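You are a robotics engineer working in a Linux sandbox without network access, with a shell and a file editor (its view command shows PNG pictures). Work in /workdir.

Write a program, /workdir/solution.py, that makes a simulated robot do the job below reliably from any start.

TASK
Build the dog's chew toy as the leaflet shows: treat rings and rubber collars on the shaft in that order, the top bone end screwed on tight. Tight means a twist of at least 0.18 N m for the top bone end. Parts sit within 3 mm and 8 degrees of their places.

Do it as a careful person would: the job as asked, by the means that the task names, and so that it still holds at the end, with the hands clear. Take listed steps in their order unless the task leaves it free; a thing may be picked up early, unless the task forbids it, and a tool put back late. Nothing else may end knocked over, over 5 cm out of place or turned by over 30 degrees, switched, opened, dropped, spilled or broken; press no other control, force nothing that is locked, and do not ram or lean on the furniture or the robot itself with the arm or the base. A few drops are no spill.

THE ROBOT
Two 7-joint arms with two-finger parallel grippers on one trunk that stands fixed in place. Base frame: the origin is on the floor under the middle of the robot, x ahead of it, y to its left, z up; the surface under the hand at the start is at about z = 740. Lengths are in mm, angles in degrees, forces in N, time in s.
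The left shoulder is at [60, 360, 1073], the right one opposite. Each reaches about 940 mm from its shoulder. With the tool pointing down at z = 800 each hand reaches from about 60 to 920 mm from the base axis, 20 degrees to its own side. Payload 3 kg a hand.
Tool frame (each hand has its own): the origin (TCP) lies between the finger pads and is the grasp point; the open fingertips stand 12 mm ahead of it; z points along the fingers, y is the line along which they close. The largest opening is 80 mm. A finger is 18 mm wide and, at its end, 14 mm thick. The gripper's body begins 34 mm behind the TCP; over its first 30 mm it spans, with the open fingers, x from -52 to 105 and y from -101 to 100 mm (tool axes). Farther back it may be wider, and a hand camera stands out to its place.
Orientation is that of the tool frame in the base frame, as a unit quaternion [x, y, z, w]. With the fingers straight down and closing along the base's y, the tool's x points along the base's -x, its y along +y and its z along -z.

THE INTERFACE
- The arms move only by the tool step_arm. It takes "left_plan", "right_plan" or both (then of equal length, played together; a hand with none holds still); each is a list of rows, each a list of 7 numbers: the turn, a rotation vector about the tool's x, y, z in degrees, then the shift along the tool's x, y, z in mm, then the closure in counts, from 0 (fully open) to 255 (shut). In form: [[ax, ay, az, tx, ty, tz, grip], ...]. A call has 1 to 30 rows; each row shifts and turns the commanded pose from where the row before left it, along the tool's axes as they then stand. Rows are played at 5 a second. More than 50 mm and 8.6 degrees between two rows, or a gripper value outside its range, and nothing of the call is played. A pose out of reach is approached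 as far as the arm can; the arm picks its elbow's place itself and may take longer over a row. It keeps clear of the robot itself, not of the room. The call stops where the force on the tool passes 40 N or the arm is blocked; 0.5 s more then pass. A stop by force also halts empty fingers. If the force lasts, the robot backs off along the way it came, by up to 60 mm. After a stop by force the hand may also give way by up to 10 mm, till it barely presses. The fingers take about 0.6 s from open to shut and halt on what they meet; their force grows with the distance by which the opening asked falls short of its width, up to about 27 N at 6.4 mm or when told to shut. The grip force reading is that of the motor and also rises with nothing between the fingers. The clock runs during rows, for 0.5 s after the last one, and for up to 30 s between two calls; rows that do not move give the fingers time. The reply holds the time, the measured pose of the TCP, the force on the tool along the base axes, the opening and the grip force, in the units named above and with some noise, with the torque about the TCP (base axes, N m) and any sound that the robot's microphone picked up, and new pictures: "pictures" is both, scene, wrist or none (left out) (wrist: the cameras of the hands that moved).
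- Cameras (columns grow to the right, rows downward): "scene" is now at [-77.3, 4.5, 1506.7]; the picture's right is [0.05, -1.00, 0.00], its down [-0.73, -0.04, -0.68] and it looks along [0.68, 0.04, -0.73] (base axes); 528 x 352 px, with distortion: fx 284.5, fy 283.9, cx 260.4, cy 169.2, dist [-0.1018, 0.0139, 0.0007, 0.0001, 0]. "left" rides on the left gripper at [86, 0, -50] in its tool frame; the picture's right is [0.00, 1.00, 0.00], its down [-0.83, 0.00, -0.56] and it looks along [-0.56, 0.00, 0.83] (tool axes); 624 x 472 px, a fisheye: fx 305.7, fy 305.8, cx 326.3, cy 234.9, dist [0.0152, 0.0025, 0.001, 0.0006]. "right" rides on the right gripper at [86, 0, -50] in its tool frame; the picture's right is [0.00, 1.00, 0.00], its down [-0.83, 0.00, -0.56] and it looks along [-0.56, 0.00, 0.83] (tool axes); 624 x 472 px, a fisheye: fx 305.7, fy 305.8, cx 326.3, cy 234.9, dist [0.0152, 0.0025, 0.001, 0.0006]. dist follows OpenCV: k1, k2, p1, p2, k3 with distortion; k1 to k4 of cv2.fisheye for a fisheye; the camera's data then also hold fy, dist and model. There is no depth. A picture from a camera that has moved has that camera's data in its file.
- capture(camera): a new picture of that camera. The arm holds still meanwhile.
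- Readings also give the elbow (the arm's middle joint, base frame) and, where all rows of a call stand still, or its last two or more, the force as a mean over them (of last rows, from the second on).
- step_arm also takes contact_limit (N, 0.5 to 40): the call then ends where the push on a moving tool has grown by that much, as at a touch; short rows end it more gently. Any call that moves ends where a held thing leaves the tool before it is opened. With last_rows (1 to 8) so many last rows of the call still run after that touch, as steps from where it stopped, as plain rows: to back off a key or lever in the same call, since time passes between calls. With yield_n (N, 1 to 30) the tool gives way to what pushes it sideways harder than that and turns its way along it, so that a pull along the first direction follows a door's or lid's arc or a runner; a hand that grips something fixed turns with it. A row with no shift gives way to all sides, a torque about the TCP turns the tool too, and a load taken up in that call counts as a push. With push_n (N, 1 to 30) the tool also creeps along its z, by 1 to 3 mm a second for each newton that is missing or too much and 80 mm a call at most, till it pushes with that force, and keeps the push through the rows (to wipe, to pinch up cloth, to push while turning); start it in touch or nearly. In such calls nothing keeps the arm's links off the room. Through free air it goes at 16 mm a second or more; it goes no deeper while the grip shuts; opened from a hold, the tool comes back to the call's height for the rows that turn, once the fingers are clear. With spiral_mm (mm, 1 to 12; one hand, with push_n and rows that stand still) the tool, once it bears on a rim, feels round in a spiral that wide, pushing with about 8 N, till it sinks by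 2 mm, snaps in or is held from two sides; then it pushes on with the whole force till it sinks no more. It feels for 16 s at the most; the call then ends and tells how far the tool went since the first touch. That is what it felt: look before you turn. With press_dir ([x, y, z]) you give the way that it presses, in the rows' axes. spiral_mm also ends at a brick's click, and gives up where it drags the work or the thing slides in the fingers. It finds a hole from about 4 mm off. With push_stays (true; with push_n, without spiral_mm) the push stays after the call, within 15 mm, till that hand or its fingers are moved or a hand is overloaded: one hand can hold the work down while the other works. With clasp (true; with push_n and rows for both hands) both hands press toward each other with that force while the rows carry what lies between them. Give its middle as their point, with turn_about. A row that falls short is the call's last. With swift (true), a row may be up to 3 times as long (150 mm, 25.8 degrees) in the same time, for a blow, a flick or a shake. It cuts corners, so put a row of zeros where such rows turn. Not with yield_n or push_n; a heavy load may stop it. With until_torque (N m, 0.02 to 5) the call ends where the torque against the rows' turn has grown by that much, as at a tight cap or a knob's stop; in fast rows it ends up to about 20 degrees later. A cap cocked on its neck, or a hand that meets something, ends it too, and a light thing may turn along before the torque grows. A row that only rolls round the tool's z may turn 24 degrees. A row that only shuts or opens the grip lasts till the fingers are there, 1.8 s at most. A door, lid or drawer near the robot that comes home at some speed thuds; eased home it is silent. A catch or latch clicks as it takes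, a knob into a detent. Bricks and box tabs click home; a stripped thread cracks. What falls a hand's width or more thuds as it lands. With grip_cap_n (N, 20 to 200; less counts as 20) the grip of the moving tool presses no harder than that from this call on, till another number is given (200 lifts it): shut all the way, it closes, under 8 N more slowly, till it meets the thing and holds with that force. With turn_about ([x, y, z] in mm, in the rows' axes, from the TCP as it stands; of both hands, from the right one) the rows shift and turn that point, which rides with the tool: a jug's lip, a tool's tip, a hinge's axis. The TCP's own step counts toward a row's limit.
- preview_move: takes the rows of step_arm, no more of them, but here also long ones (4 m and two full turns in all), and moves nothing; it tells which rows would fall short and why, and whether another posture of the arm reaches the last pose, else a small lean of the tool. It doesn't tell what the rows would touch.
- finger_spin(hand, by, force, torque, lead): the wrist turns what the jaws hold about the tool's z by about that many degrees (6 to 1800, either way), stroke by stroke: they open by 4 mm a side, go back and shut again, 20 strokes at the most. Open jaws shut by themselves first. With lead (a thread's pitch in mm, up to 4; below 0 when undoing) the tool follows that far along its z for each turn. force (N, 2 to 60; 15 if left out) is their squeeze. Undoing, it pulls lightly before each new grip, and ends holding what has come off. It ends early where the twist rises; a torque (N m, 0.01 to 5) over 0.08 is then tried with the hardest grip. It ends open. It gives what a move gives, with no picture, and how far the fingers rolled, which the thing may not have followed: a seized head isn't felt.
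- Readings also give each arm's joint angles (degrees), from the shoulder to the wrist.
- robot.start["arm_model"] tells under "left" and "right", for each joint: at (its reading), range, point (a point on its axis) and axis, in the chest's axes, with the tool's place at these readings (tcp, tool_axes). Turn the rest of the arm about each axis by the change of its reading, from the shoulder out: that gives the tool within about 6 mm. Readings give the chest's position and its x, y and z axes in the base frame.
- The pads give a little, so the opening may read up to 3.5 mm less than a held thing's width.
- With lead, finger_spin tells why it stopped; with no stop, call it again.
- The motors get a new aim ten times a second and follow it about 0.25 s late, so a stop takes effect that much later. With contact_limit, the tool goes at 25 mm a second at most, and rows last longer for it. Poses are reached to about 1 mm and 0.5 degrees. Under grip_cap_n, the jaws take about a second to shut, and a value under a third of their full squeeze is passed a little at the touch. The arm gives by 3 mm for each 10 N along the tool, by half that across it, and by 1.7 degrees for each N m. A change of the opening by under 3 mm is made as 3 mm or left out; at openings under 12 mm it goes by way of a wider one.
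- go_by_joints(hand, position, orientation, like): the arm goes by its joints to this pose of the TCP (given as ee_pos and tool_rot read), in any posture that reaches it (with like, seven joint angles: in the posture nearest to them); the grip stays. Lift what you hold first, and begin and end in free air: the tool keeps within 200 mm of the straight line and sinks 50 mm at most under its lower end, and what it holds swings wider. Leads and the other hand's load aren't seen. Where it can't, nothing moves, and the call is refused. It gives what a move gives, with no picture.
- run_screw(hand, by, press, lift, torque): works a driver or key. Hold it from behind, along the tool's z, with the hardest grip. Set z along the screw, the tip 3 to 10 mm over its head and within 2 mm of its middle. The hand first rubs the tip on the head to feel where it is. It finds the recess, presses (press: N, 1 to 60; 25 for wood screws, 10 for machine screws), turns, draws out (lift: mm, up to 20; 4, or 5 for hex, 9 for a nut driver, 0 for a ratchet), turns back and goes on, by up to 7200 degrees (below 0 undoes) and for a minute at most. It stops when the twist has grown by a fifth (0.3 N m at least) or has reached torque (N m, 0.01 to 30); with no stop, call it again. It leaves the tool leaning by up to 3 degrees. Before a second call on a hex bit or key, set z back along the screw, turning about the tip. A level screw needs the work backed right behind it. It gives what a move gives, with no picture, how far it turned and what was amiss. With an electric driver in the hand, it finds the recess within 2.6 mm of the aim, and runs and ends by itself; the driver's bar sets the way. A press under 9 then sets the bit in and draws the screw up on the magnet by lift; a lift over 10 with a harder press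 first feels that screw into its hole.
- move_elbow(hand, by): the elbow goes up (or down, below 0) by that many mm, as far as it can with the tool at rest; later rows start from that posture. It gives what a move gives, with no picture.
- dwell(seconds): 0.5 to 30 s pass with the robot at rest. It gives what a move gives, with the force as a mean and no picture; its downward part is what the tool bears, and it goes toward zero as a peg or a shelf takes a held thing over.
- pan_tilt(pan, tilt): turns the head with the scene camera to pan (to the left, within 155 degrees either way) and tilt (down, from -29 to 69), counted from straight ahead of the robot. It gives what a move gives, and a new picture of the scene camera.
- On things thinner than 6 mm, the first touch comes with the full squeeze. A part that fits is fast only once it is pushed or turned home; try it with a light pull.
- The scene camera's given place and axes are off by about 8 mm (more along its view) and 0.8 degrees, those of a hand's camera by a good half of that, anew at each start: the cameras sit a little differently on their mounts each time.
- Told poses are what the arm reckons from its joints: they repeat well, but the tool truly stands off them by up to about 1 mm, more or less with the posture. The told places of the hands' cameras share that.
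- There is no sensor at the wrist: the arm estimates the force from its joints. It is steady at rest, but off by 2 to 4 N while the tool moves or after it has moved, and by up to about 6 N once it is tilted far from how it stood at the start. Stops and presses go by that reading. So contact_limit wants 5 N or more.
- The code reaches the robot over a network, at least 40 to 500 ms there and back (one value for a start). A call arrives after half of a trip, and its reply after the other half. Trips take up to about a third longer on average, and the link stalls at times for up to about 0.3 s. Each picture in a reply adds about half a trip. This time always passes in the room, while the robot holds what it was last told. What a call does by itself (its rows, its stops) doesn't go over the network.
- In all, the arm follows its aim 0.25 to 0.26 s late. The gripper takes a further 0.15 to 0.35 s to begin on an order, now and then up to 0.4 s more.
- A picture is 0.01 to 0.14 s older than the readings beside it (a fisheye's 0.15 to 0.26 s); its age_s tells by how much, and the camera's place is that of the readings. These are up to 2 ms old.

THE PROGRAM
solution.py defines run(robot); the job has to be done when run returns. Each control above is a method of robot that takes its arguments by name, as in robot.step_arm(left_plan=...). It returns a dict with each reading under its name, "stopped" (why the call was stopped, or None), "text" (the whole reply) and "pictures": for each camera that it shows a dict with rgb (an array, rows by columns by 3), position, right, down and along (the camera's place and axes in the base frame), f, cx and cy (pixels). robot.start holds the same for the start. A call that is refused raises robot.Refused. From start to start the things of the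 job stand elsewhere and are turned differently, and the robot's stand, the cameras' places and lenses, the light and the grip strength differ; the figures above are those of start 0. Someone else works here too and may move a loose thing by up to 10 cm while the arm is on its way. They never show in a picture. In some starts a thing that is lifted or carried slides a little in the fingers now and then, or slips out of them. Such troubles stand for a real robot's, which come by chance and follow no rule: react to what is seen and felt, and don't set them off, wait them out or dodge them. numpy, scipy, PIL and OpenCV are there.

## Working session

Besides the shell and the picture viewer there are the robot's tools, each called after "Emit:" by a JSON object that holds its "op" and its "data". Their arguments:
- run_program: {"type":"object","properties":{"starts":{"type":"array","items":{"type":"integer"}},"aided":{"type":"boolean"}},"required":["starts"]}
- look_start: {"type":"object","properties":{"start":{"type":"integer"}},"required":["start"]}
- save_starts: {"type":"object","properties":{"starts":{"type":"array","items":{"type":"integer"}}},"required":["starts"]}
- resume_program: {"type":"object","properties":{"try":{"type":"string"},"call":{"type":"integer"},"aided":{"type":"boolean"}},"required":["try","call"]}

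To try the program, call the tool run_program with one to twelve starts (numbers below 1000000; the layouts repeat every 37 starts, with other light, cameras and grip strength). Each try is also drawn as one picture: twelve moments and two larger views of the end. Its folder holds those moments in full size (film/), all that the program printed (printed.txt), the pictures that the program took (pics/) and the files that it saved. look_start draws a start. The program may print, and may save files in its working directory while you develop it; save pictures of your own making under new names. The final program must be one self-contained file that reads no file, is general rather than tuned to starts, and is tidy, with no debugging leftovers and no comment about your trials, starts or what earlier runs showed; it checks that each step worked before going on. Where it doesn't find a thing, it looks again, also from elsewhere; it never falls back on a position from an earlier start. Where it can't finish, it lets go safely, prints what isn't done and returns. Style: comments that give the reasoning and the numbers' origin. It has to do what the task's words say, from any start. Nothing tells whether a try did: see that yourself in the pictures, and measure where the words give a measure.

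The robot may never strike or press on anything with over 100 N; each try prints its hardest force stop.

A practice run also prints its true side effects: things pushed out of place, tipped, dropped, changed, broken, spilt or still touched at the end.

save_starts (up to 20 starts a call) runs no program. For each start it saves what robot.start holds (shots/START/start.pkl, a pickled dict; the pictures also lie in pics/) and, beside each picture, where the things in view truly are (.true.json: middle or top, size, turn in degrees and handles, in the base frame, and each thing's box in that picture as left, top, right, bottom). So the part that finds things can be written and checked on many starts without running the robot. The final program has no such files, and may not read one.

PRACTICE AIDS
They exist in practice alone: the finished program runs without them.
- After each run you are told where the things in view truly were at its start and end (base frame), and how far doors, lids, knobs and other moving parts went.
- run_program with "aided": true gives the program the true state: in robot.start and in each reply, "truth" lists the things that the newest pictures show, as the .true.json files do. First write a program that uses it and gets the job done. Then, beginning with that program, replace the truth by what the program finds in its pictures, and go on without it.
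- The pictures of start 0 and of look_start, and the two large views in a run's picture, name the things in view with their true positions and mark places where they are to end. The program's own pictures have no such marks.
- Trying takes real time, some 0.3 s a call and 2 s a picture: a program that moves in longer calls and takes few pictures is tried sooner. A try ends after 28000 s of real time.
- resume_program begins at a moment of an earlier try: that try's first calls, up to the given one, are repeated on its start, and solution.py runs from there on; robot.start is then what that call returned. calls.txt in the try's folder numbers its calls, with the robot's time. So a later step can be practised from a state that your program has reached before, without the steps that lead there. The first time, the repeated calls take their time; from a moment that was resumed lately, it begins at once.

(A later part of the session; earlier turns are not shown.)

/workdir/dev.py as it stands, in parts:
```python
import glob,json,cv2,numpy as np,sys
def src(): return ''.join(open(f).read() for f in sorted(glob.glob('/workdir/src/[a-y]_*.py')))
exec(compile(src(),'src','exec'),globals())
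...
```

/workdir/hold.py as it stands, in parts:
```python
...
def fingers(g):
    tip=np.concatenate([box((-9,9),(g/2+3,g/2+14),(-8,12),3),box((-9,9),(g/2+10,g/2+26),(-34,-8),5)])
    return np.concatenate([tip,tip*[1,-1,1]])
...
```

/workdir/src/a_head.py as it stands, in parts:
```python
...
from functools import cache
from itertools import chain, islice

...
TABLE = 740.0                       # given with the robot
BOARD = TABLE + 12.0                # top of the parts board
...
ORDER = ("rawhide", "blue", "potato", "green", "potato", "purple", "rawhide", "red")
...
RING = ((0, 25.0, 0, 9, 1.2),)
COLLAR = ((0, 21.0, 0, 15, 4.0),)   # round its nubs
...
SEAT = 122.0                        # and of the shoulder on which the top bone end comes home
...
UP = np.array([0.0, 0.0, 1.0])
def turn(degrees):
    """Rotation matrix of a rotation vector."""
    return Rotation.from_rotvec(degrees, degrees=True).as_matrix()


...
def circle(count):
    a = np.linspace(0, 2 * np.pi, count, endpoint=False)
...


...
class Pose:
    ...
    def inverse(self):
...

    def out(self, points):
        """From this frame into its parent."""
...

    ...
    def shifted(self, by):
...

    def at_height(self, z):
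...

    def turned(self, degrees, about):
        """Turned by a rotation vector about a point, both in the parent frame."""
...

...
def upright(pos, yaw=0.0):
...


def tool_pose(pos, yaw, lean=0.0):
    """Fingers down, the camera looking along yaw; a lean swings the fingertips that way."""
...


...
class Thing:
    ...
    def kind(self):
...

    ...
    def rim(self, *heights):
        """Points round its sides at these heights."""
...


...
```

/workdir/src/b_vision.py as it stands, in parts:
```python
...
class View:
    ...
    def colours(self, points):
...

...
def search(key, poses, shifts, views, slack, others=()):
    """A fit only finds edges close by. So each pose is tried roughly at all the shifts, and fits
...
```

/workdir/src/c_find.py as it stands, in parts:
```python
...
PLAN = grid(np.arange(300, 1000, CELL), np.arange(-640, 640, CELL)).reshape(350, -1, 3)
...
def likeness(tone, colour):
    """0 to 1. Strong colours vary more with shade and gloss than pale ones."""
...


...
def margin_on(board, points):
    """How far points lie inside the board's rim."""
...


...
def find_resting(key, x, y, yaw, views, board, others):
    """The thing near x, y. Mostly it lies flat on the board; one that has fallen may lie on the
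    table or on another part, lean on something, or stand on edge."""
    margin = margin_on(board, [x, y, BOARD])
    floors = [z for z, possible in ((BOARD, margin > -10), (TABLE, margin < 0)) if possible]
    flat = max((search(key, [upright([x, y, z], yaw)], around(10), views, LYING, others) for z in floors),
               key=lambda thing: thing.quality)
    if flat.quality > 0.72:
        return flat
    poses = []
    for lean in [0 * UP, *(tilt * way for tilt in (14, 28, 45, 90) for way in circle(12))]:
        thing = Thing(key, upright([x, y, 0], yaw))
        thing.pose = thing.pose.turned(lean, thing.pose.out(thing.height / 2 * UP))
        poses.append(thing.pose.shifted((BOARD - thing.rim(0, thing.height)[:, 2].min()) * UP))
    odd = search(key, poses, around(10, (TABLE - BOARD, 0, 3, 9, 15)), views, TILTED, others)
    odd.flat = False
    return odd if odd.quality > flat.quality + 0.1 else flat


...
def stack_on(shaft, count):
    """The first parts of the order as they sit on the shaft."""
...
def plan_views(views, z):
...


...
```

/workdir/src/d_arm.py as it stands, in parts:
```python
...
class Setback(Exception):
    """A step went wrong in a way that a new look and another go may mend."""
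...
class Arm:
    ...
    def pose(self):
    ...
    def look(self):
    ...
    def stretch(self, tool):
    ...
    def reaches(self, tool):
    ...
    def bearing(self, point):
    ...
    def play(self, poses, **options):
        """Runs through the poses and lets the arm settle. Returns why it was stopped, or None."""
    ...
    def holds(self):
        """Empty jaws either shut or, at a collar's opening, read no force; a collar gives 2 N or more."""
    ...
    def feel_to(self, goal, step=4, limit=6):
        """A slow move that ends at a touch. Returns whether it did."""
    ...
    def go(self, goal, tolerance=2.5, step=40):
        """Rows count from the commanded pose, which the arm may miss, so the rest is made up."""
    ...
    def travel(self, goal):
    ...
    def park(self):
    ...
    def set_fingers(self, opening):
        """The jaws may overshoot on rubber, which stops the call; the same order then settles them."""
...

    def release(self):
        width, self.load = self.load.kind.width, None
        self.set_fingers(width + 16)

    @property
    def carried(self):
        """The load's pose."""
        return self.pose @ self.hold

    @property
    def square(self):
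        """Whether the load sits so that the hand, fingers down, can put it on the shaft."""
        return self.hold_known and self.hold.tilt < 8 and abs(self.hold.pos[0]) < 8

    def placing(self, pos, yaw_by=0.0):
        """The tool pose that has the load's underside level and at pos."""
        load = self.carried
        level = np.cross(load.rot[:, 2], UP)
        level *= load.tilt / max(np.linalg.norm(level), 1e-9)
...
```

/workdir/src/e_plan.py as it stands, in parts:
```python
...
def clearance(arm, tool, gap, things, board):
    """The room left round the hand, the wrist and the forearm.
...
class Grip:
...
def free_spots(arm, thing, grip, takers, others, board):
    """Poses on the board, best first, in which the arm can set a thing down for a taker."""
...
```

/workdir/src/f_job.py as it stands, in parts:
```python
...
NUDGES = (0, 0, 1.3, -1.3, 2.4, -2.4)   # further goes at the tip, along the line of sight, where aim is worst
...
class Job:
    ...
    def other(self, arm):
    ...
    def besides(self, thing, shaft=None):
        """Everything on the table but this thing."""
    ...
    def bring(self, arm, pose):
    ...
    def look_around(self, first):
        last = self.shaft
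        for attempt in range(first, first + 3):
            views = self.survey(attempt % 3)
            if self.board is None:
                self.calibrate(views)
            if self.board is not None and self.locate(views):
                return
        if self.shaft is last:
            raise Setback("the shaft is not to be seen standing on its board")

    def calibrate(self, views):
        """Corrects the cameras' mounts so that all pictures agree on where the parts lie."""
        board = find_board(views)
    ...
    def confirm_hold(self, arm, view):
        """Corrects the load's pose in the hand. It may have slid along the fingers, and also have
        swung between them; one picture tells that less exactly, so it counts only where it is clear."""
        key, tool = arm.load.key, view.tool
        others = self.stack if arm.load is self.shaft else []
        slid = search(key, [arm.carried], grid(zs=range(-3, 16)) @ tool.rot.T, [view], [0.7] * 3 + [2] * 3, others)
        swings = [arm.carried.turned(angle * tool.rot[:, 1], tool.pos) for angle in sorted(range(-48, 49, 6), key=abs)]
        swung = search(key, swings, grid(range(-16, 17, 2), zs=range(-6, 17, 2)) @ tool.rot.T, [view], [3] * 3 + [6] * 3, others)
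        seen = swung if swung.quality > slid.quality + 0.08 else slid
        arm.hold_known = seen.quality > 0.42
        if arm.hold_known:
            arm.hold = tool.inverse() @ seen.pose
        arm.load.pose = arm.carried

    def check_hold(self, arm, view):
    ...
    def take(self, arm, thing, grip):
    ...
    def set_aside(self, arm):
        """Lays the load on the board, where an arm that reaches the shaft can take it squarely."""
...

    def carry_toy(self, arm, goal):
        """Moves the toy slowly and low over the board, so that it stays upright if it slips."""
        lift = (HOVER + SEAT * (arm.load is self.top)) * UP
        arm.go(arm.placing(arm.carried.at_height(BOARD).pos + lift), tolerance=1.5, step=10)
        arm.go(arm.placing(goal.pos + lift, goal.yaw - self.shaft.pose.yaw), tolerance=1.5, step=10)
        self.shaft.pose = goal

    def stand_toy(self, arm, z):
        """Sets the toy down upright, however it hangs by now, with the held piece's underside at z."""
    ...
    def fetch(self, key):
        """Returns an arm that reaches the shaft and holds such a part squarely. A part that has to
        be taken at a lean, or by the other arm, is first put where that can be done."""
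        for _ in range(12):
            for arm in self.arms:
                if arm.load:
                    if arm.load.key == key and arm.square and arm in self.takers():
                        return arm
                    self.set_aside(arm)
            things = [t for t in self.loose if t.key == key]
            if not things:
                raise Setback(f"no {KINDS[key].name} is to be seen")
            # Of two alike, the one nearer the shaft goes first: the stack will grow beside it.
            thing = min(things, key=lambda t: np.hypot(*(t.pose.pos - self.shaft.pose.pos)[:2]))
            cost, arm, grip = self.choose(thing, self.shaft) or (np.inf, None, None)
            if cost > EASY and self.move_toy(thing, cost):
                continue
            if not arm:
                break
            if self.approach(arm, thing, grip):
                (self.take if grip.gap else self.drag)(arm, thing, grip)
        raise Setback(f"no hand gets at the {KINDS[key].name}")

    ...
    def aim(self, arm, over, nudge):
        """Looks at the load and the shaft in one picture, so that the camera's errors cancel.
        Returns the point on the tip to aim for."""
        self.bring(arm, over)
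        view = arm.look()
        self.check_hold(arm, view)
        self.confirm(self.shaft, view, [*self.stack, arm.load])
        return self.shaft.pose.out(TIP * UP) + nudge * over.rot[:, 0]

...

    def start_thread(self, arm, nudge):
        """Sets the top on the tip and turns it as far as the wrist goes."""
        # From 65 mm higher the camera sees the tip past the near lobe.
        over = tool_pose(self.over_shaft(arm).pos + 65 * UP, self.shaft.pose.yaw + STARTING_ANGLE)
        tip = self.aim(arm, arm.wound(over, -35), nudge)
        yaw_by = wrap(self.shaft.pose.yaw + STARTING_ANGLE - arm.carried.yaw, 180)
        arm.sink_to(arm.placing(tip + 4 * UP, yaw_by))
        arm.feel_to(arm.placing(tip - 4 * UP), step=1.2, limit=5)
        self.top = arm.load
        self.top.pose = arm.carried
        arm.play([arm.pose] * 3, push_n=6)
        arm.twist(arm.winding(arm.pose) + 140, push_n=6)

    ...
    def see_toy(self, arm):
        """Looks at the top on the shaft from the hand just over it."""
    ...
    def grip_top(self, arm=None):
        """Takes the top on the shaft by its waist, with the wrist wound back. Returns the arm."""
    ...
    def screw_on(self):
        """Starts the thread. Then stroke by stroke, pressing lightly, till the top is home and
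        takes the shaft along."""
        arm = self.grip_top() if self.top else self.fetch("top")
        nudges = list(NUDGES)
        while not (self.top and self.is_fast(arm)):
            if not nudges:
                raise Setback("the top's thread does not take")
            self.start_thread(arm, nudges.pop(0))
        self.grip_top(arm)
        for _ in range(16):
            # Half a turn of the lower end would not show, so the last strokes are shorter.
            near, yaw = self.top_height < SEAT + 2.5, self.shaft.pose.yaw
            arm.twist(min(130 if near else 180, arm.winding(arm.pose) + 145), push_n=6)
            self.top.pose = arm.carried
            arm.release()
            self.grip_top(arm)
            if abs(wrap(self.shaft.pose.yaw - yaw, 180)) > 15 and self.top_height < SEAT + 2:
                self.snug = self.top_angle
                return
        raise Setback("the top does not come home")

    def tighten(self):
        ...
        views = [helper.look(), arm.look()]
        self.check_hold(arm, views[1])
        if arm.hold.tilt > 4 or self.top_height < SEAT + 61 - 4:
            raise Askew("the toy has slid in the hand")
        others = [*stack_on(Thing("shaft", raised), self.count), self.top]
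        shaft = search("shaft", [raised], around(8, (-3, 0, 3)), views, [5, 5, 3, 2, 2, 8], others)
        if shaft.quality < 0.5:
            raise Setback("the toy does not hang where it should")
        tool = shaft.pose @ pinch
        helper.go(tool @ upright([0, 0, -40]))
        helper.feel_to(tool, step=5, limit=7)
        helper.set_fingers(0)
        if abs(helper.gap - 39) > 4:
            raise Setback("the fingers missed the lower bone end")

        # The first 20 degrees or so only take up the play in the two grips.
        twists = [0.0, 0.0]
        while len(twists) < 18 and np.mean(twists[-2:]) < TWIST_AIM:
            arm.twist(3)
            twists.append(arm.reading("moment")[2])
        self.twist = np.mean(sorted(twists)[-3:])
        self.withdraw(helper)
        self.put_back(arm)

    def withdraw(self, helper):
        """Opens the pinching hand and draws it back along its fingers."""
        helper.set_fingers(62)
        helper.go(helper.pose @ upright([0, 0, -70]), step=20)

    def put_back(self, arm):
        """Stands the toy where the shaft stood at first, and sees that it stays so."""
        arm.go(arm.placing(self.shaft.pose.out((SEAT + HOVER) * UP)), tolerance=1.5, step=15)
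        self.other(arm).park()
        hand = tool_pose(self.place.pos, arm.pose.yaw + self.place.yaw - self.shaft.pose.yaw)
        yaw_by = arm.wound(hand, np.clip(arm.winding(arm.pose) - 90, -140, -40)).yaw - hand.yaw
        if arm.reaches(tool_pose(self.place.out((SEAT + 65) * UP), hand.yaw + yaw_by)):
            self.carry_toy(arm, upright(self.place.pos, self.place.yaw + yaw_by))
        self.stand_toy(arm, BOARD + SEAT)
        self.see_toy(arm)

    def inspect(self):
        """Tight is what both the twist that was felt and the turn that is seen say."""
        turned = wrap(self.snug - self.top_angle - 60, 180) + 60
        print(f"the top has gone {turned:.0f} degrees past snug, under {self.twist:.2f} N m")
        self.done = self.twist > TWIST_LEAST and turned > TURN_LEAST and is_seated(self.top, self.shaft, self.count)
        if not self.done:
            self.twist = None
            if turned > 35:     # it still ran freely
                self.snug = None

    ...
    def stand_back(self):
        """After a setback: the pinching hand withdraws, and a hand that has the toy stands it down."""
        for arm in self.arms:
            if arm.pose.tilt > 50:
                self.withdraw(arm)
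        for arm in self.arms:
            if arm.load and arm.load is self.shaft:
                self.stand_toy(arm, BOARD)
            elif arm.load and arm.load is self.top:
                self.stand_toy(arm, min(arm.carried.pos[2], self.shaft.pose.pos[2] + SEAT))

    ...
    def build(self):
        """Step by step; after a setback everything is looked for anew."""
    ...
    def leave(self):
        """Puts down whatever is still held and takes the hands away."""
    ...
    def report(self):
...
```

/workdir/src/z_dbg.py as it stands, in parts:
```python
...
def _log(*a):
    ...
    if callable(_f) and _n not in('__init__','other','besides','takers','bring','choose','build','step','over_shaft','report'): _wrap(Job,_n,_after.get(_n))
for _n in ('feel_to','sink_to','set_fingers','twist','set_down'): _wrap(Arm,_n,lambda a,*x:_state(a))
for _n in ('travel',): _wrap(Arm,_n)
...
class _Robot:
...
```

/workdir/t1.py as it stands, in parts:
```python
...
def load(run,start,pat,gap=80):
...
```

View /workdir/v/a.png

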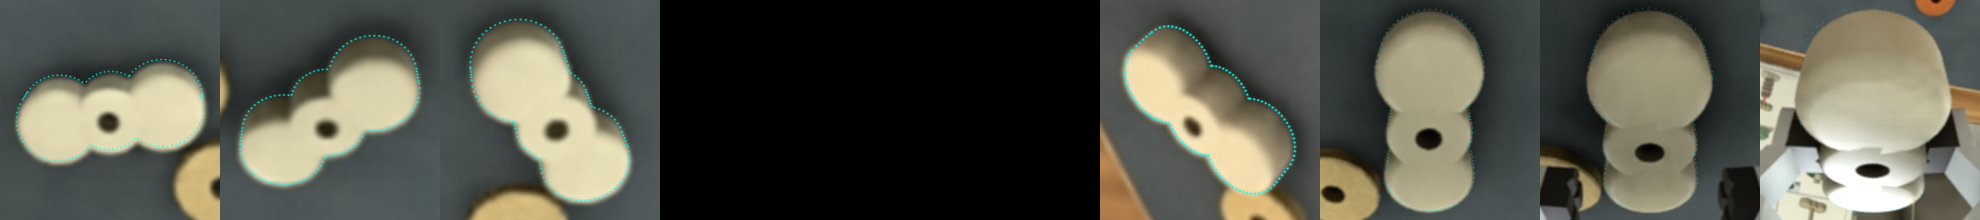

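```bash
cd /workdir && cat > ed.py <<'E'
def sub(f,a,b,n=1):
    s=open(f).read(); assert s.count(a)>=1,(f,a); open(f,'w').write(s.replace(a,b) if n==0 else s.replace(a,b,n))
def between(f,a,b,new):
    s=open(f).read(); i=s.index(a); j=s.index(b,i) if b else len(s); open(f,'w').write(s[:i]+new+s[j:])
def append(f,t): open(f,'a').write(t)
A,B,C,D,P,F,Z=['/workdir/src/'+x for x in('a_head.py','b_vision.py','c_find.py','d_arm.py','e_plan.py','f_job.py','z_dbg.py')]
E
python3 - <<'E'
from ed import *
sub(C,"thing.pose = thing.pose.turned(lean, thing","thing.pose = thing.pose.turned(thing.pose.rot @ lean, thing")
append(C,'''

def shows_hole(top, view):
    """Whether the top lies upside down: its threaded hole is a dark spot, 10 mm wide, on the cream."""
    middle, ring = (view.colours(top.pose.out(radius * circle(12) + top.height * UP)).mean() for radius in (2, 10))
    return middle < 0.6 * ring


def find_fallen(views, board):
    """The shaft's pose if the toy lies on its side, from the row of its collars, or None."""
    plans = plan_views(views, BOARD + 35)
    collars = [part for part in stack_on(Thing("shaft", upright([0, 0, 0])), len(ORDER)) if part.kind.solids is COLLAR]
    spots = []
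    for part in collars:
        like = sum(likeness(tone, part.kind.colour) * seen for tone, seen in plans) * (margin_on(board, PLAN) > -120)
        spots.append(PLAN.reshape(-1, 3)[cv2.GaussianBlur(like, (0, 0), 4).argmax()])
    axis, foot = np.polyfit([part.pose.pos[2] + part.height / 2 for part in collars], spots, 1)
    if abs(np.linalg.norm(axis) - 1) > 0.25:
        return None
    floor = BOARD if margin_on(board, foot + 60 * axis) > 0 else TABLE
    return upright(foot + (floor + RING[0][1]) * UP, np.degrees(np.arctan2(axis[1], axis[0]))) @ Pose(0 * UP, turn([0, 90, 0]))
''')
sub(D,'''    def release(self):
        width, self.load = self.load.kind.width, None
        self.set_fingers(width + 16)
''','''    def release(self):
        width, self.load = self.load.kind.width, None
        self.set_fingers(width + 16)

    def pinch_lobe(self, tool):
        """Comes in along the fingers and shuts them on a lobe of a bone end that the other hand holds."""
        self.go(tool @ upright([0, 0, -40]))
        self.feel_to(tool, step=5, limit=7)
        self.set_fingers(0)
        if abs(self.gap - 39) > 4:
            raise Setback("the fingers missed the bone end's lobe")

    def withdraw(self):
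        """Lets go of what the other hand holds too, and draws back along the fingers."""
        self.load = None
        self.set_fingers(max(self.gap + 14, 62))
        self.go(self.pose @ upright([0, 0, -70]), step=20)
''')
between(F,"        tool = shaft.pose @ pinch\n","        # The first 20","        helper.pinch_lobe(shaft.pose @ pinch)\n\n")
between(F,"    def withdraw","    def put_back","")
sub(F,"self.withdraw(helper)","helper.withdraw()")
sub(F,'''            if arm.pose.tilt > 50:
                self.withdraw(arm)''','''            if arm.pose.tilt > 50 and (not arm.load or self.other(arm).load):
                arm.withdraw()''')
sub(F,'''        slid = search(key, [arm.carried], grid''','''        yaws = [0] if arm.load.kind.circles else [0, 5, -5, 10, -10]     # the play of a waist between the fingers
        slid = search(key, [arm.carried @ upright([0, 0, 0], yaw) for yaw in yaws],
                      grid''')
sub(F,'''            if not arm:
                break
            if self.approach''','''            if not arm:
                if thing.pose.tilt > 50:
                    self.tip_over(thing)
                break
            if self.approach''')
sub(F,'''    def carry_toy(''','''    def tip_over(self, thing):
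        """Lays a part that stands on its narrow side flat, with a push at its upper edge."""
        middle = thing.pose.out(thing.height / 2 * UP)
        edge = thing.rim(0, thing.height)[:, 2].max()
        for arm, way in product(self.arms, (1, -1)):
            over = tool_pose([*middle[:2], edge + 4], arm.bearing(middle))      # fingertips 8 mm under the edge
            start, end = (over.shifted(d * way * thing.pose.rot[:, 2] * [1, 1, 0]) for d in (-38, 5))
            if all(arm.reaches(p) and clearance(arm, p, 0, self.besides(thing), self.board) > 3 for p in (start, end)):
                arm.set_fingers(0)
                self.bring(arm, start)
                arm.feel_to(end)
                return

    def carry_toy(''')
sub(A,"import chain, islice","import chain, islice, product")
sub(F,'''    def start_thread(''','''    def turn_over(self, giver):
        """The hands meet level, high over the board, and the other one takes the top by its upper
        lobe from behind. Once that hand points down again, the hole is underneath."""
        taker, top = self.other(giver), giver.load
        self.bring(giver, tool_pose([600, 0, 1020], -90 * giver.side, 90))
        self.check_hold(giver, giver.look())
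        tool = tool_pose(top.pose.out([28 * np.sign(top.pose.rot[2, 0]), 0, 7.5]), -90 * taker.side, 90)
        taker.opening = 62
        taker.travel(tool @ upright([0, 0, -90]))
        taker.pinch_lobe(tool)
        taker.load, taker.hold_known = top, True
        taker.hold = taker.pose.inverse() @ top.pose @ Pose(top.height * UP, turn([180, 0, 0]))
        giver.withdraw()

    def start_thread(''')
sub(F,'''        nudges = list(NUDGES)
''','''        if not self.top and shows_hole(Thing("top", arm.carried), arm.look()):
            print("the top lies upside down")
            return self.turn_over(arm)
        nudges = list(NUDGES)
''')
sub(F,'''    def inspect(self):''','''    def raise_toy(self, fallen):
        """One hand takes the fallen toy by a ring and holds it upright, which leaves that hand's
        camera hanging 54 mm under the toy. So the other hand takes it by its top and stands it down."""
        ring = stack_on(Thing("shaft", fallen), 3)[-1]
        grip = Grip(tool_pose(ring.height / 2 * UP, 0, 90), 76, 0)
        giver = min(self.arms, key=lambda arm: arm.stretch(ring.pose @ grip.pose) + 500 * (not arm.reaches(ring.pose @ grip.pose)))
        giver.opening = grip.gap
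        self.bring(giver, (ring.pose @ grip.pose).shifted(45 * UP))
        self.take(giver, ring, grip)
        hanging = upright([self.board.pos[0] - 60, 0, BOARD + 70], -90 * giver.side)
        giver.travel(hanging @ fallen.inverse() @ ring.pose @ grip.pose)
        self.shaft, taker = Thing("shaft", hanging), self.other(giver)
        self.top.pose = hanging @ upright(SEAT * UP, 90)
        self.grip_top(taker)
        self.shaft.pose = self.shaft.pose.at_height(BOARD)
        giver.withdraw()
        self.stand_toy(taker, BOARD + SEAT)

    def inspect(self):''')
sub(F,'''        if self.shaft is last:
            raise''','''        if self.shaft is last:
            fallen = self.top and find_fallen(views, self.board)
            if fallen:
                self.raise_toy(fallen)
            raise''')
sub(F,'''            self.bring(arm, over)
            self.see_toy(arm)
            top.pose''','''            if not self.other(arm).load:
                self.other(arm).park()
            arm.travel(over)
            self.see_toy(arm)
            top.pose''')
sub(Z,"'twist','set_down')","'twist','set_down','pinch_lobe','withdraw')")
E
cat > exp_mess.py <<'E'

_job_run=run
def run(robot):
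    # scatter parts by dropping them, then run the job afresh
    r=_Robot(robot); job=Job(r); job.look_around(0)
    rng=np.random.default_rng(int(abs(job.shaft.pose.pos[1])*10)+_SEED)
    for key in _KEYS:
        try:
            arm=job.fetch(key); thing=arm.load; mode=rng.choice(_MODES) if key!='top' else _TOPMODE or rng.choice(['flip','side'])
            near=[t for t in job.loose if t.pose.pos[0]<760 and t.pose.pos[1]*arm.side>-120 and np.hypot(*(t.pose.pos-job.shaft.pose.pos)[:2])>130]
            if mode=='onto' and not near: mode='table'
            free=next(free_spots(arm,thing,Grip(arm.hold.inverse(),60,0),job.arms,job.besides(thing),job.board)).pos
            y=arm.side*rng.uniform(-50,300)
            if mode=='onto': p=near[rng.integers(len(near))].pose.pos+[*rng.normal(0,12,2),75]; lean=0
            if mode=='table': p=job.board.out([-rng.uniform(190,240),y,25]); lean=0
            if mode=='drop': p=free+rng.uniform(110,190)*UP; lean=rng.uniform(-10,35)
            if mode=='flip': job.turn_over(arm); job.set_aside(job.other(arm)); _log('MESS flip'); continue
            if mode=='side': 
                job.bring(arm,tool_pose([600,100*arm.side,1020],-90*arm.side,90)); q=arm.pose@upright([0,0,0],90*arm.side)
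                arm.play([arm.pose@upright([0,0,0],a*arm.side) for a in range(6,91,6)]); arm.play([arm.pose.shifted(-z*UP) for z in range(20,161,20)]); arm.load=None; arm.set_fingers(70)
                arm.play([arm.pose.shifted(z*UP) for z in range(20,161,20)]); arm.play([arm.pose@upright([0,0,0],-a*arm.side) for a in range(6,91,6)]); _log('MESS side'); continue
            tool=tool_pose(p+13*UP,arm.bearing(p),lean)
            if mode=='edge': tool=tool_pose([*(job.board.out([-90,y,0]))[:2],BOARD+125],-90*arm.side,90)
            job.bring(arm,tool); arm.load=None; arm.set_fingers(80); _log('MESS',key,mode,p); arm.go(arm.pose.shifted(60*UP))
        except (Setback,StopIteration) as e:
            _log('MESS fail',e); job.stand_back(); job.look_around(0)
    for a in job.arms: a.park()
    _log('MESS done')
    r.start=dict(robot.start); new=Job(r); new.link.readings=job.link.readings
    new.build(); new.leave(); print(new.report()); _log('END cpu',_time.process_time())
E
./build.sh && (cat exp_mess.py; echo "_SEED=0; _KEYS=['rawhide','blue','potato','green','top']; _MODES=['onto','table','drop','edge','table']; _TOPMODE=None") >> solution.py
```

```text
1724 solution.py
```

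Emit:
{"op": "run_program", "data": {"starts": [17,18,19,20,21,22], "aided": true}}

```text
start 17: the program ran to its end; ended at 987 s after 528 calls; force stops 0; side effects: none; picture: runs/021_start17/film.png
truly, at the start (base frame, mm): bone shaft middle [681.0, -65.0, 819.0], turned 85.0 degrees; rawhide ring middle [771.0, -82.0, 756.0], turned 117.0 degrees; blue rubber collar middle [607.0, 53.0, 759.0], turned -79.0 degrees; sweet potato ring middle [849.0, 33.0, 756.0], turned 17.0 degrees; green rubber collar middle [590.0, -185.0, 759.0], turned -68.0 degrees; sweet potato ring middle [632.0, -270.0, 756.0], turned 72.0 degrees; purple rubber collar middle [583.0, -30.0, 759.0], turned 27.0 degrees; rawhide ring middle [757.0, 31.0, 756.0], turned -154.0 degrees; red rubber collar middle [838.0, -275.0, 759.0], turned 50.0 degrees; top bone end middle [801.0, -173.0, 765.0], turned 177.0 degrees; chew toy parts board middle [730.0, -79.0, 746.0], turned -87.0 degrees
truly, at the end (base frame, mm): bone shaft middle [681.0, -66.0, 819.0], turned -91.0 degrees; rawhide ring middle [681.0, -66.0, 854.0], turned -61.0 degrees; blue rubber collar middle [680.0, -66.0, 794.0], turned 110.0 degrees; sweet potato ring middle [681.0, -66.0, 830.0], turned -153.0 degrees; green rubber collar middle [680.0, -66.0, 818.0], turned 149.0 degrees; sweet potato ring middle [681.0, -65.0, 806.0], turned -85.0 degrees; purple rubber collar middle [681.0, -66.0, 842.0], turned -135.0 degrees; rawhide ring middle [680.0, -66.0, 782.0], turned 21.0 degrees; red rubber collar middle [682.0, -66.0, 866.0], turned -124.0 degrees; top bone end middle [681.0, -66.0, 887.0], turned 85.0 degrees
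the rawhide ring is on the shaft
the blue collar is on the shaft
the sweet potato ring is on the shaft
the green collar is on the shaft
the sweet potato ring is on the shaft
the purple collar is on the shaft
the rawhide ring is on the shaft
the red collar is on the shaft
the top has gone 37 degrees past snug, under 0.61 N m
done: the chew toy is built and its top is tight

start 18: the program ran to its end; ended at 843 s after 354 calls; force stops 0; side effects: none; picture: runs/021_start18/film.png
truly, at the start (base frame, mm): bone shaft middle [637.0, 39.0, 819.0], turned -88.0 degrees; rawhide ring middle [823.0, -1.0, 756.0], turned 89.0 degrees; blue rubber collar middle [516.0, 225.0, 757.0], turned -111.0 degrees; sweet potato ring middle [721.0, 190.0, 756.0], turned -160.0 degrees; green rubber collar middle [541.0, -86.0, 759.0], turned -113.0 degrees; sweet potato ring middle [589.0, 248.0, 756.0], turned -7.0 degrees; purple rubber collar middle [518.0, 25.0, 756.0], turned 14.0 degrees; rawhide ring middle [796.0, 115.0, 756.0], turned 95.0 degrees; red rubber collar middle [779.0, -121.0, 759.0], turned -86.0 degrees; top bone end middle [681.0, -101.0, 765.0], turned 149.0 degrees; chew toy parts board middle [687.0, 41.0, 746.0], turned -88.0 degrees
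truly, at the end (base frame, mm): bone shaft middle [637.0, 39.0, 819.0], turned -88.0 degrees; rawhide ring middle [638.0, 39.0, 782.0], turned 92.0 degrees; blue rubber collar middle [599.0, 205.0, 764.0], turned -174.0 degrees; sweet potato ring middle [720.0, 189.0, 756.0], turned -142.0 degrees; green rubber collar middle [466.0, -79.0, 747.0], turned -109.0 degrees; sweet potato ring middle [589.0, 248.0, 756.0], turned -7.0 degrees; purple rubber collar middle [518.0, 25.0, 756.0], turned 14.0 degrees; rawhide ring middle [537.0, 220.0, 756.0], turned 103.0 degrees; red rubber collar middle [779.0, -121.0, 759.0], turned -86.0 degrees; top bone end middle [674.0, 152.0, 765.0], turned 141.0 degrees
truly, parts that move: brown carton back top flap turns from 90 (shut) to 0 (open) degrees: 0 at the start, 0 to 0 on the way, 0 at the end
the rawhide ring is no longer between the fingers
the rawhide ring is on the shaft
the blue collar is not where it was
the blue collar is not where it was
the blue collar is not where it was
the blue collar is not where it was
the blue collar is not where it was
the blue collar is not where it was
the blue collar is not where it was
the blue collar is not where it was
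not done: put the blue collar on, put the sweet potato ring on, put the green collar on, put the sweet potato ring on, put the purple collar on, put the rawhide ring on, put the red collar on, screw the top bone end on tight

start 19: the program ran to its end; ended at 1632 s after 855 calls; force stops 0; side effects: none; picture: runs/021_start19/film.png
truly, at the start (base frame, mm): bone shaft middle [685.0, 30.0, 819.0], turned -90.0 degrees; rawhide ring middle [843.0, -192.0, 756.0], turned -131.0 degrees; blue rubber collar middle [607.0, 52.0, 759.0], turned 30.0 degrees; sweet potato ring middle [723.0, 174.0, 756.0], turned -45.0 degrees; green rubber collar middle [642.0, -255.0, 759.0], turned -142.0 degrees; sweet potato ring middle [580.0, -179.0, 756.0], turned 116.0 degrees; purple rubber collar middle [640.0, 252.0, 759.0], turned -176.0 degrees; rawhide ring middle [843.0, 245.0, 756.0], turned -8.0 degrees; red rubber collar middle [731.0, -136.0, 759.0], turned 96.0 degrees; top bone end middle [835.0, 148.0, 765.0], turned -131.0 degrees; chew toy parts board middle [735.0, 30.0, 746.0], turned -90.0 degrees
truly, at the end (base frame, mm): bone shaft middle [686.0, 32.0, 819.0], turned 71.0 degrees; rawhide ring middle [686.0, 32.0, 782.0], turned 43.0 degrees; blue rubber collar middle [685.0, 32.0, 794.0], turned -80.0 degrees; sweet potato ring middle [686.0, 32.0, 806.0], turned 88.0 degrees; green rubber collar middle [686.0, 32.0, 818.0], turned -151.0 degrees; sweet potato ring middle [685.0, 32.0, 830.0], turned -93.0 degrees; purple rubber collar middle [685.0, 32.0, 842.0], turned -23.0 degrees; rawhide ring middle [686.0, 32.0, 854.0], turned 165.0 degrees; red rubber collar middle [686.0, 32.0, 866.0], turned -107.0 degrees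; top bone end middle [686.0, 32.0, 887.0], turned -102.0 degrees
the rawhide ring is on the shaft
no hand gets at the blue collar
the blue collar is not where it was
the blue collar is not where it was
the blue collar is not where it was
the blue collar is on the shaft
the sweet potato ring is on the shaft
the green collar is not where it was
the green collar is on the shaft
the sweet potato ring is on the shaft
the purple collar is on the shaft
the rawhide ring is on the shaft
the red collar is on the shaft
the top lies upside down
the top has gone 14 degrees past snug, under 0.78 N m
done: the chew toy is built and its top is tight

start 20: the program ran to its end; ended at 1766 s after 797 calls; force stops 0; side effects: none; picture: runs/021_start20/film.png
truly, at the start (base frame, mm): bone shaft middle [682.0, -7.0, 819.0], turned -88.0 degrees; rawhide ring middle [855.0, -104.0, 756.0], turned 16.0 degrees; blue rubber collar middle [624.0, 279.0, 759.0], turned -108.0 degrees; sweet potato ring middle [813.0, 119.0, 756.0], turned -151.0 degrees; green rubber collar middle [574.0, -34.0, 759.0], turned 95.0 degrees; sweet potato ring middle [563.0, 138.0, 755.0], turned 41.0 degrees; purple rubber collar middle [658.0, 124.0, 759.0], turned 115.0 degrees; rawhide ring middle [756.0, 201.0, 756.0], turned 95.0 degrees; red rubber collar middle [727.0, -206.0, 759.0], turned -164.0 degrees; top bone end middle [851.0, 0.0, 765.0], turned 155.0 degrees; chew toy parts board middle [732.0, -5.0, 746.0], turned -88.0 degrees
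truly, at the end (base frame, mm): bone shaft middle [704.0, -26.0, 819.0], turned -88.0 degrees; rawhide ring middle [704.0, -26.0, 782.0], turned 37.0 degrees; blue rubber collar middle [705.0, -26.0, 794.0], turned -124.0 degrees; sweet potato ring middle [123.0, 142.0, 50.0], turned -53.0 degrees; green rubber collar middle [705.0, -27.0, 818.0], turned -47.0 degrees; sweet potato ring middle [704.0, -27.0, 806.0], turned 27.0 degrees; purple rubber collar middle [658.0, 124.0, 759.0], turned 115.0 degrees; rawhide ring middle [756.0, 201.0, 756.0], turned 95.0 degrees; red rubber collar middle [722.0, -203.0, 759.0], turned -165.0 degrees; top bone end middle [621.0, -158.0, 765.0], turned -161.0 degrees
the rawhide ring is not where it was
the rawhide ring is not where it was
the rawhide ring is on the shaft
the blue collar is not where it was
the blue collar is not on its seat
the sweet potato ring is on the shaft
the green collar is not where it was
the green collar is on the shaft
no sweet potato ring is to be seen
the sweet potato ring is not where it was
the sweet potato ring is not where it was
the sweet potato ring is not where it was
the sweet potato ring is not where it was
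the sweet potato ring is not where it was
the sweet potato ring is not where it was
the sweet potato ring is not where it was
not done: put the sweet potato ring on, put the purple collar on, put the rawhide ring on, put the red collar on, screw the top bone end on tight

start 21: the program ran to its end; ended at 1395 s after 715 calls; force stops 0; side effects: none; picture: runs/021_start21/film.png
truly, at the start (base frame, mm): bone shaft middle [639.0, -56.0, 819.0], turned -87.0 degrees; rawhide ring middle [795.0, -143.0, 756.0], turned 55.0 degrees; blue rubber collar middle [547.0, 89.0, 759.0], turned 89.0 degrees; sweet potato ring middle [813.0, 31.0, 756.0], turned 135.0 degrees; green rubber collar middle [608.0, -345.0, 759.0], turned 53.0 degrees; sweet potato ring middle [540.0, -8.0, 756.0], turned -169.0 degrees; purple rubber collar middle [572.0, -128.0, 759.0], turned 123.0 degrees; rawhide ring middle [760.0, 160.0, 756.0], turned -69.0 degrees; red rubber collar middle [811.0, -53.0, 759.0], turned -91.0 degrees; top bone end middle [643.0, 41.0, 765.0], turned -17.0 degrees; chew toy parts board middle [689.0, -54.0, 746.0], turned -87.0 degrees
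truly, at the end (base frame, mm): bone shaft middle [641.0, -53.0, 819.0], turned 74.0 degrees; rawhide ring middle [641.0, -53.0, 854.0], turned -133.0 degrees; blue rubber collar middle [641.0, -53.0, 794.0], turned -115.0 degrees; sweet potato ring middle [641.0, -53.0, 830.0], turned -57.0 degrees; green rubber collar middle [641.0, -53.0, 818.0], turned -142.0 degrees; sweet potato ring middle [641.0, -53.0, 806.0], turned 7.0 degrees; purple rubber collar middle [641.0, -53.0, 842.0], turned -85.0 degrees; rawhide ring middle [641.0, -53.0, 782.0], turned 65.0 degrees; red rubber collar middle [641.0, -53.0, 866.0], turned 62.0 degrees; top bone end middle [641.0, -53.0, 887.0], turned 70.0 degrees
truly, parts that move: brown carton back top flap turns from 90 (shut) to 0 (open) degrees: 0 at the start, 0 to 0 on the way, 0 at the end
the rawhide ring is on the shaft
the blue collar is on the shaft
the sweet potato ring is on the shaft
no green collar is to be seen
the green collar is on the shaft
the sweet potato ring is no longer between the fingers
the sweet potato ring is on the shaft
the purple collar is on the shaft
the rawhide ring is on the shaft
the red collar is on the shaft
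no hand gets at the top bone end
the top has gone 11 degrees past snug, under 0.62 N m
done: the chew toy is built and its top is tight

start 22: the program ran to its end; ended at 1427 s after 567 calls; force stops 0; side effects: none; picture: runs/021_start22/film.png
truly, at the start (base frame, mm): bone shaft middle [657.0, 207.0, 819.0], turned 94.0 degrees; rawhide ring middle [772.0, -224.0, 756.0], turned 134.0 degrees; blue rubber collar middle [554.0, -3.0, 759.0], turned -59.0 degrees; sweet potato ring middle [670.0, 116.0, 756.0], turned -88.0 degrees; green rubber collar middle [522.0, -238.0, 759.0], turned -125.0 degrees; sweet potato ring middle [589.0, -362.0, 756.0], turned -145.0 degrees; purple rubber collar middle [594.0, 184.0, 759.0], turned -148.0 degrees; rawhide ring middle [782.0, 32.0, 756.0], turned -122.0 degrees; red rubber collar middle [812.0, -113.0, 759.0], turned -162.0 degrees; top bone end middle [710.0, -76.0, 765.0], turned -134.0 degrees; chew toy parts board middle [669.0, -85.0, 746.0], turned -88.0 degrees
truly, at the end (base frame, mm): bone shaft middle [657.0, 207.0, 819.0], turned 94.0 degrees; rawhide ring middle [772.0, -224.0, 756.0], turned 134.0 degrees; blue rubber collar middle [658.0, 207.0, 794.0], turned -31.0 degrees; sweet potato ring middle [720.0, -92.0, 776.0], turned -135.0 degrees; green rubber collar middle [657.0, 208.0, 818.0], turned -85.0 degrees; sweet potato ring middle [657.0, 207.0, 806.0], turned -99.0 degrees; purple rubber collar middle [594.0, 184.0, 759.0], turned -148.0 degrees; rawhide ring middle [657.0, 208.0, 782.0], turned -111.0 degrees; red rubber collar middle [812.0, -113.0, 759.0], turned -162.0 degrees; top bone end middle [705.0, -73.0, 765.0], turned -137.0 degrees
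the rawhide ring is on the shaft
the blue collar is not on its seat
the sweet potato ring is on the shaft
the green collar is on the shaft
no sweet potato ring is to be seen
the sweet potato ring is not where it was
the sweet potato ring is not where it was
the sweet potato ring is not where it was
the sweet potato ring is not where it was
the sweet potato ring is not where it was
something is in the way of the right hand
the sweet potato ring is not where it was
not done: put the sweet potato ring on, put the purple collar on, put the rawhide ring on, put the red collar on, screw the top bone end on tight
```

```bash
cd /workdir && cat > ev2.py <<'E'
# compact view of setbacks: the lines before each distinct one
import sys,re
for run in sys.argv[2:]:
    L=open(run+'/log.txt').read().split('\n'); print('==',run); last=None; seen={}
    for i,l in enumerate(L):
        if 'MESS' in l or 'STOP' in l and 'changed by as much' not in l or 'Error' in l: print(re.sub(r'\s+',' ',l)[:110])
        if '!!' in l:
            m=l.split('!!')[1]
            if m==last: continue
            last=m; seen[m]=seen.get(m,0)+1
            if seen[m]>2: continue
            for k in L[max(0,i-int(sys.argv[1])):i+1]: print('   ',re.sub(r'\s+',' ',k)[:170])
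        else: last=None
E
python3 ev2.py 2 runs/021_start{18,19,20,21,22} | cut -c1-170
```

```text
== runs/021_start18
 86.5 c30 MESS rawhide onto [535.4 216.1 826.6]
 124.0 c50 MESS blue edge [535.4 216.1 826.6]
 145.4 c65 STOP stopped in row 5 (left hand): the held thing left the tool; the commanded pose is now the meas
     145.4 c64 left.travel [591.8 193. 877. ] y-90.0 t90.0
     145.4 c65 STOP stopped in row 5 (left hand): the held thing left the tool; the commanded pose is now the measured one
     147.3 c65 !! the sweet potato ring is no longer between the fingers
 147.3 c65 MESS fail the sweet potato ring is no longer between the fingers
 221.5 c98 MESS green table [468.4 -80.2 777. ]
 273.0 c122 MESS side
 278.7 c123 MESS done
 359.1 c151 STOP stopped in row 7 (right hand): the held thing left the tool; the commanded pose is now the me
     359.1 c151 STOP stopped in row 7 (right hand): the held thing left the tool; the commanded pose is now the measured one
     359.1 c151 TEXT heard: thud
     361.4 c151 !! the rawhide ring is no longer between the fingers
     490.5 c218 confirm blue@[598.6 205.6 755.5] y0.1 t11.3 v43 [10]
     490.5 c218 search blue@[598.8 205.8 755.7] y0.4 t9.5 [v43] 0.7
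     490.5 c218 !! the blue collar is not where it was
     540.7 c237 confirm blue@[598.5 206.1 755.7] y-0.2 t11.4 v50 [10]
     540.7 c237 search blue@[598.7 206.1 756.2] y-0.0 t9.7 [v50] 0.74
     540.7 c237 !! the blue collar is not where it was
== runs/021_start19
 104.7 c51 MESS rawhide table [494.1 227.1 777. ]
 135.8 c71 MESS blue edge [494.1 227.1 777. ]
     145.7 c79 confirm potato@[722.4 173.6 752. ] y-0.0 t0.0 v14 [7]
     145.7 c79 search potato@[722.1 173. 752. ] y0.0 t0.0 [v14] 0.1
     145.7 c79 !! the sweet potato ring is not where it was
 145.7 c79 MESS fail the sweet potato ring is not where it was
 219.3 c113 MESS green edge [494.1 227.1 777. ]
 321.0 c168 MESS flip
 326.9 c171 MESS done
     529.1 c259 move_toy blue@[633.2 184. 756.9] y4.7 t47.3 inf
     529.1 c259 -> False cpu3
     529.1 c259 !! no hand gets at the blue collar
     579.0 c278 confirm blue@[637.2 161.4 772.8] y177.8 t89.7 v58 [10]
     579.0 c278 search blue@[639. 162.4 772.9] y1.1 t89.6 [v58] 0.39
     579.0 c278 !! the blue collar is not where it was
     711.4 c326 confirm blue@[636.6 176.4 772.7] y0.2 t89.5 v77 [10]
     711.4 c326 search blue@[638.8 177. 772.8] y4.4 t90.0 [v77] 0.39
     711.4 c326 !! the blue collar is not where it was
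     985.5 c478 confirm green@[651.1 -3.8 784.9] y8.2 t89.2 v111 [12]
     985.5 c478 search green@[655.5 -20.5 784.9] y11.7 t89.9 [v111] 0.29
     985.5 c478 !! the green collar is not where it was
== runs/021_start20
     73.5 c27 right.set_fingers 26.00
     75.5 c28 -> [849.3 -1.2 891.3] y25.0 t28.1 F[1.7, -0.1, 1.1] M[0.0, 0.03, -0.05] gap26.0 gf0.1 q7 3.0 w-44 
     75.5 c28 !! the fingers missed the bone shaft
 75.5 c28 MESS fail the fingers missed the bone shaft
 138.0 c59 MESS blue table [493.6 250.1 777. ]
 193.9 c100 MESS potato edge [493.6 250.1 777. ]
 225.8 c120 MESS green onto [ 728.6 -191.4 827. ]
 358.3 c198 MESS flip
 362.8 c200 MESS done
     513.0 c253 confirm rawhide@[ 850.6 -107.8 752. ] y0.0 t0.0 v51 [8]
     513.0 c253 search rawhide@[ 848.1 -110.6 752. ] y0.0 t0.0 [v51] 0.32
     513.0 c253 !! the rawhide ring is not where it was
     647.2 c301 confirm rawhide@[ 855.3 -104.8 752. ] y0.0 t0.0 v70 [8]
     647.2 c301 search rawhide@[ 850.1 -107.9 752. ] y-0.0 t0.0 [v70] 0.39
     647.2 c301 !! the rawhide ring is not where it was
     847.3 c399 confirm blue@[492.1 251. 740. ] y-0.0 t0.0 v96 [8]
     847.3 c399 search blue@[492.4 251.1 740. ] y-0.0 t0.0 [v96] 0.13
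     847.3 c399 !! the blue collar is not where it was
    1005.5 c468 -> 0.29 shaft@[704.2 -26.9 751.8] y91.8 t0.0 err[ 0.2 0.1 -0.2] yaw-0.2 
    1005.5 c468 search blue@[703.4 -26.2 792.7] y91.8 t0.5 [v118] 0.75
    1005.5 c468 !! the blue collar is not on its seat
    1205.3 c564 confirm green@[ 724.1 -195. 752. ] y-106.3 t0.0 v143 [11]
    1205.3 c564 search green@[ 734.1 -197.1 752. ] y-106.3 t0.0 [v143] 0.19
    1205.3 c564 !! the green collar is not where it was
    1365.7 c634 search green@[703. -28.3 811.5] y91.4 t0.3 [v165] 0.64
    1365.7 c634 fetch potato
    1365.7 c634 !! no sweet potato ring is to be seen
    1411.3 c653 confirm potato@[312.4 -13.8 790.6] y35.4 t88.6 v172 [13]
    1411.3 c653 search potato@[328.6 1.8 790.9] y34.8 t89.3 [v172] 0.2
    1411.3 c653 !! the sweet potato ring is not where it was
    1502.8 c687 confirm potato@[341.3 94.1 774.8] y1.8 t41.0 v185 [13]
    1502.8 c687 search potato@[330. 95.8 774.7] y1.6 t44.2 [v185] 0.15
    1502.8 c687 !! the sweet potato ring is not where it was
== runs/021_start21
 83.1 c31 MESS rawhide onto [ 621.4 -335.9 827. ]
 114.2 c51 MESS blue table [453.3 178. 777. ]
 139.9 c69 MESS potato table [482.8 57.8 777. ]
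     150.1 c76 confirm green@[ 608.6 -343.9 752. ] y0.0 t0.0 v13 [6]
     150.1 c76 search green@[ 608.4 -344.1 752. ] y0.0 t0.0 [v13] 0.26
     150.1 c76 !! the green collar is not where it was
 150.1 c76 MESS fail the green collar is not where it was
 321.5 c152 MESS side
 327.0 c153 MESS done
     586.2 c272 search potato@[638.5 -56.6 802.9] y92.7 t0.4 [v65] 0.8
     586.2 c272 fetch green
     586.2 c272 !! no green collar is to be seen
 725.6 c350 STOP stopped in row 7 (left hand): the held thing left the tool; the commanded pose is now the mea
     725.6 c350 STOP stopped in row 7 (left hand): the held thing left the tool; the commanded pose is now the measured one
     725.6 c350 TEXT heard: thud
     727.5 c350 !! the sweet potato ring is no longer between the fingers
     962.4 c495 right.feel_to [678.2 89.4 797.1] y36.3 t0.0
     965.5 c496 -> False [678.7 89.2 797.6] y36.5 t0.0 F[1.5, 0.1, -1.0] M[0.02, 0.52, -0.12] gap0.0 gf18.3 q7 -17.8 w-45 
     965.5 c496 !! no hand gets at the top bone end
== runs/021_start22
 120.3 c51 MESS rawhide table [443.3 101.8 777. ]
     127.1 c57 confirm blue@[555.4 -3.7 752. ] y0.0 t0.0 v11 [8]
     127.1 c57 search blue@[572.8 -20.2 752. ] y-0.0 t0.0 [v11] 0.07
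     127.1 c57 !! the blue collar is not where it was
 127.1 c57 MESS fail the blue collar is not where it was
 196.2 c88 MESS potato onto [706.7 -84.9 827. ]
 225.4 c107 MESS green drop [ 560.6 -239.8 874.6]
     249.2 c120 left.set_fingers 50.00
     251.4 c121 -> [710.2 -75.5 770.8] y46.3 t0.1 F[-0.7, 1.0, -0.6] M[0.0, -0.31, 0.14] gap49.6 gf0.1 q7 89.8 w125 
     251.4 c121 !! the fingers missed the top bone end
 251.4 c121 MESS fail the fingers missed the top bone end
 300.8 c137 MESS done
     443.1 c202 -> 0.33 shaft@[657.8 206.1 752. ] y94.5 t0.0 err[ 0.8 -0.9 -0. ] yaw-0.5 
     443.1 c202 search blue@[657.7 206.3 790.2] y94.5 t0.2 [v43] 0.65
     443.1 c202 !! the blue collar is not on its seat
     709.5 c320 search green@[658.2 206.8 810.7] y94.4 t0.1 [v71] 0.64
     709.5 c320 fetch potato
     709.5 c320 !! no sweet potato ring is to be seen
     761.6 c339 confirm potato@[642. 594. 755.2] y-0.1 t45.5 v78 [13]
     761.6 c339 search potato@[642. 595.4 755.3] y-0.1 t46.1 [v78] 0.14
     761.6 c339 !! the sweet potato ring is not where it was
     864.7 c374 confirm potato@[581.9 565. 752.9] y-7.9 t24.4 v91 [13]
     864.7 c374 search potato@[586.3 578.9 752.9] y-8.5 t25.2 [v91] 0.13
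     864.7 c374 !! the sweet potato ring is not where it was
    1284.1 c515 -> False [721.2 -92.8 786.1] y-44.8 t26.6 F[-0.5, -1.4, 1.3] M[0.2, 0.08, -0.29] gap63.1 gf0.4 q7 69.4 w-112 
    1284.1 c515 right.sink_to [720.4 -92.6 775.2] y-44.8 t26.4
    1286.5 c517 !! something is in the way of the right hand
```

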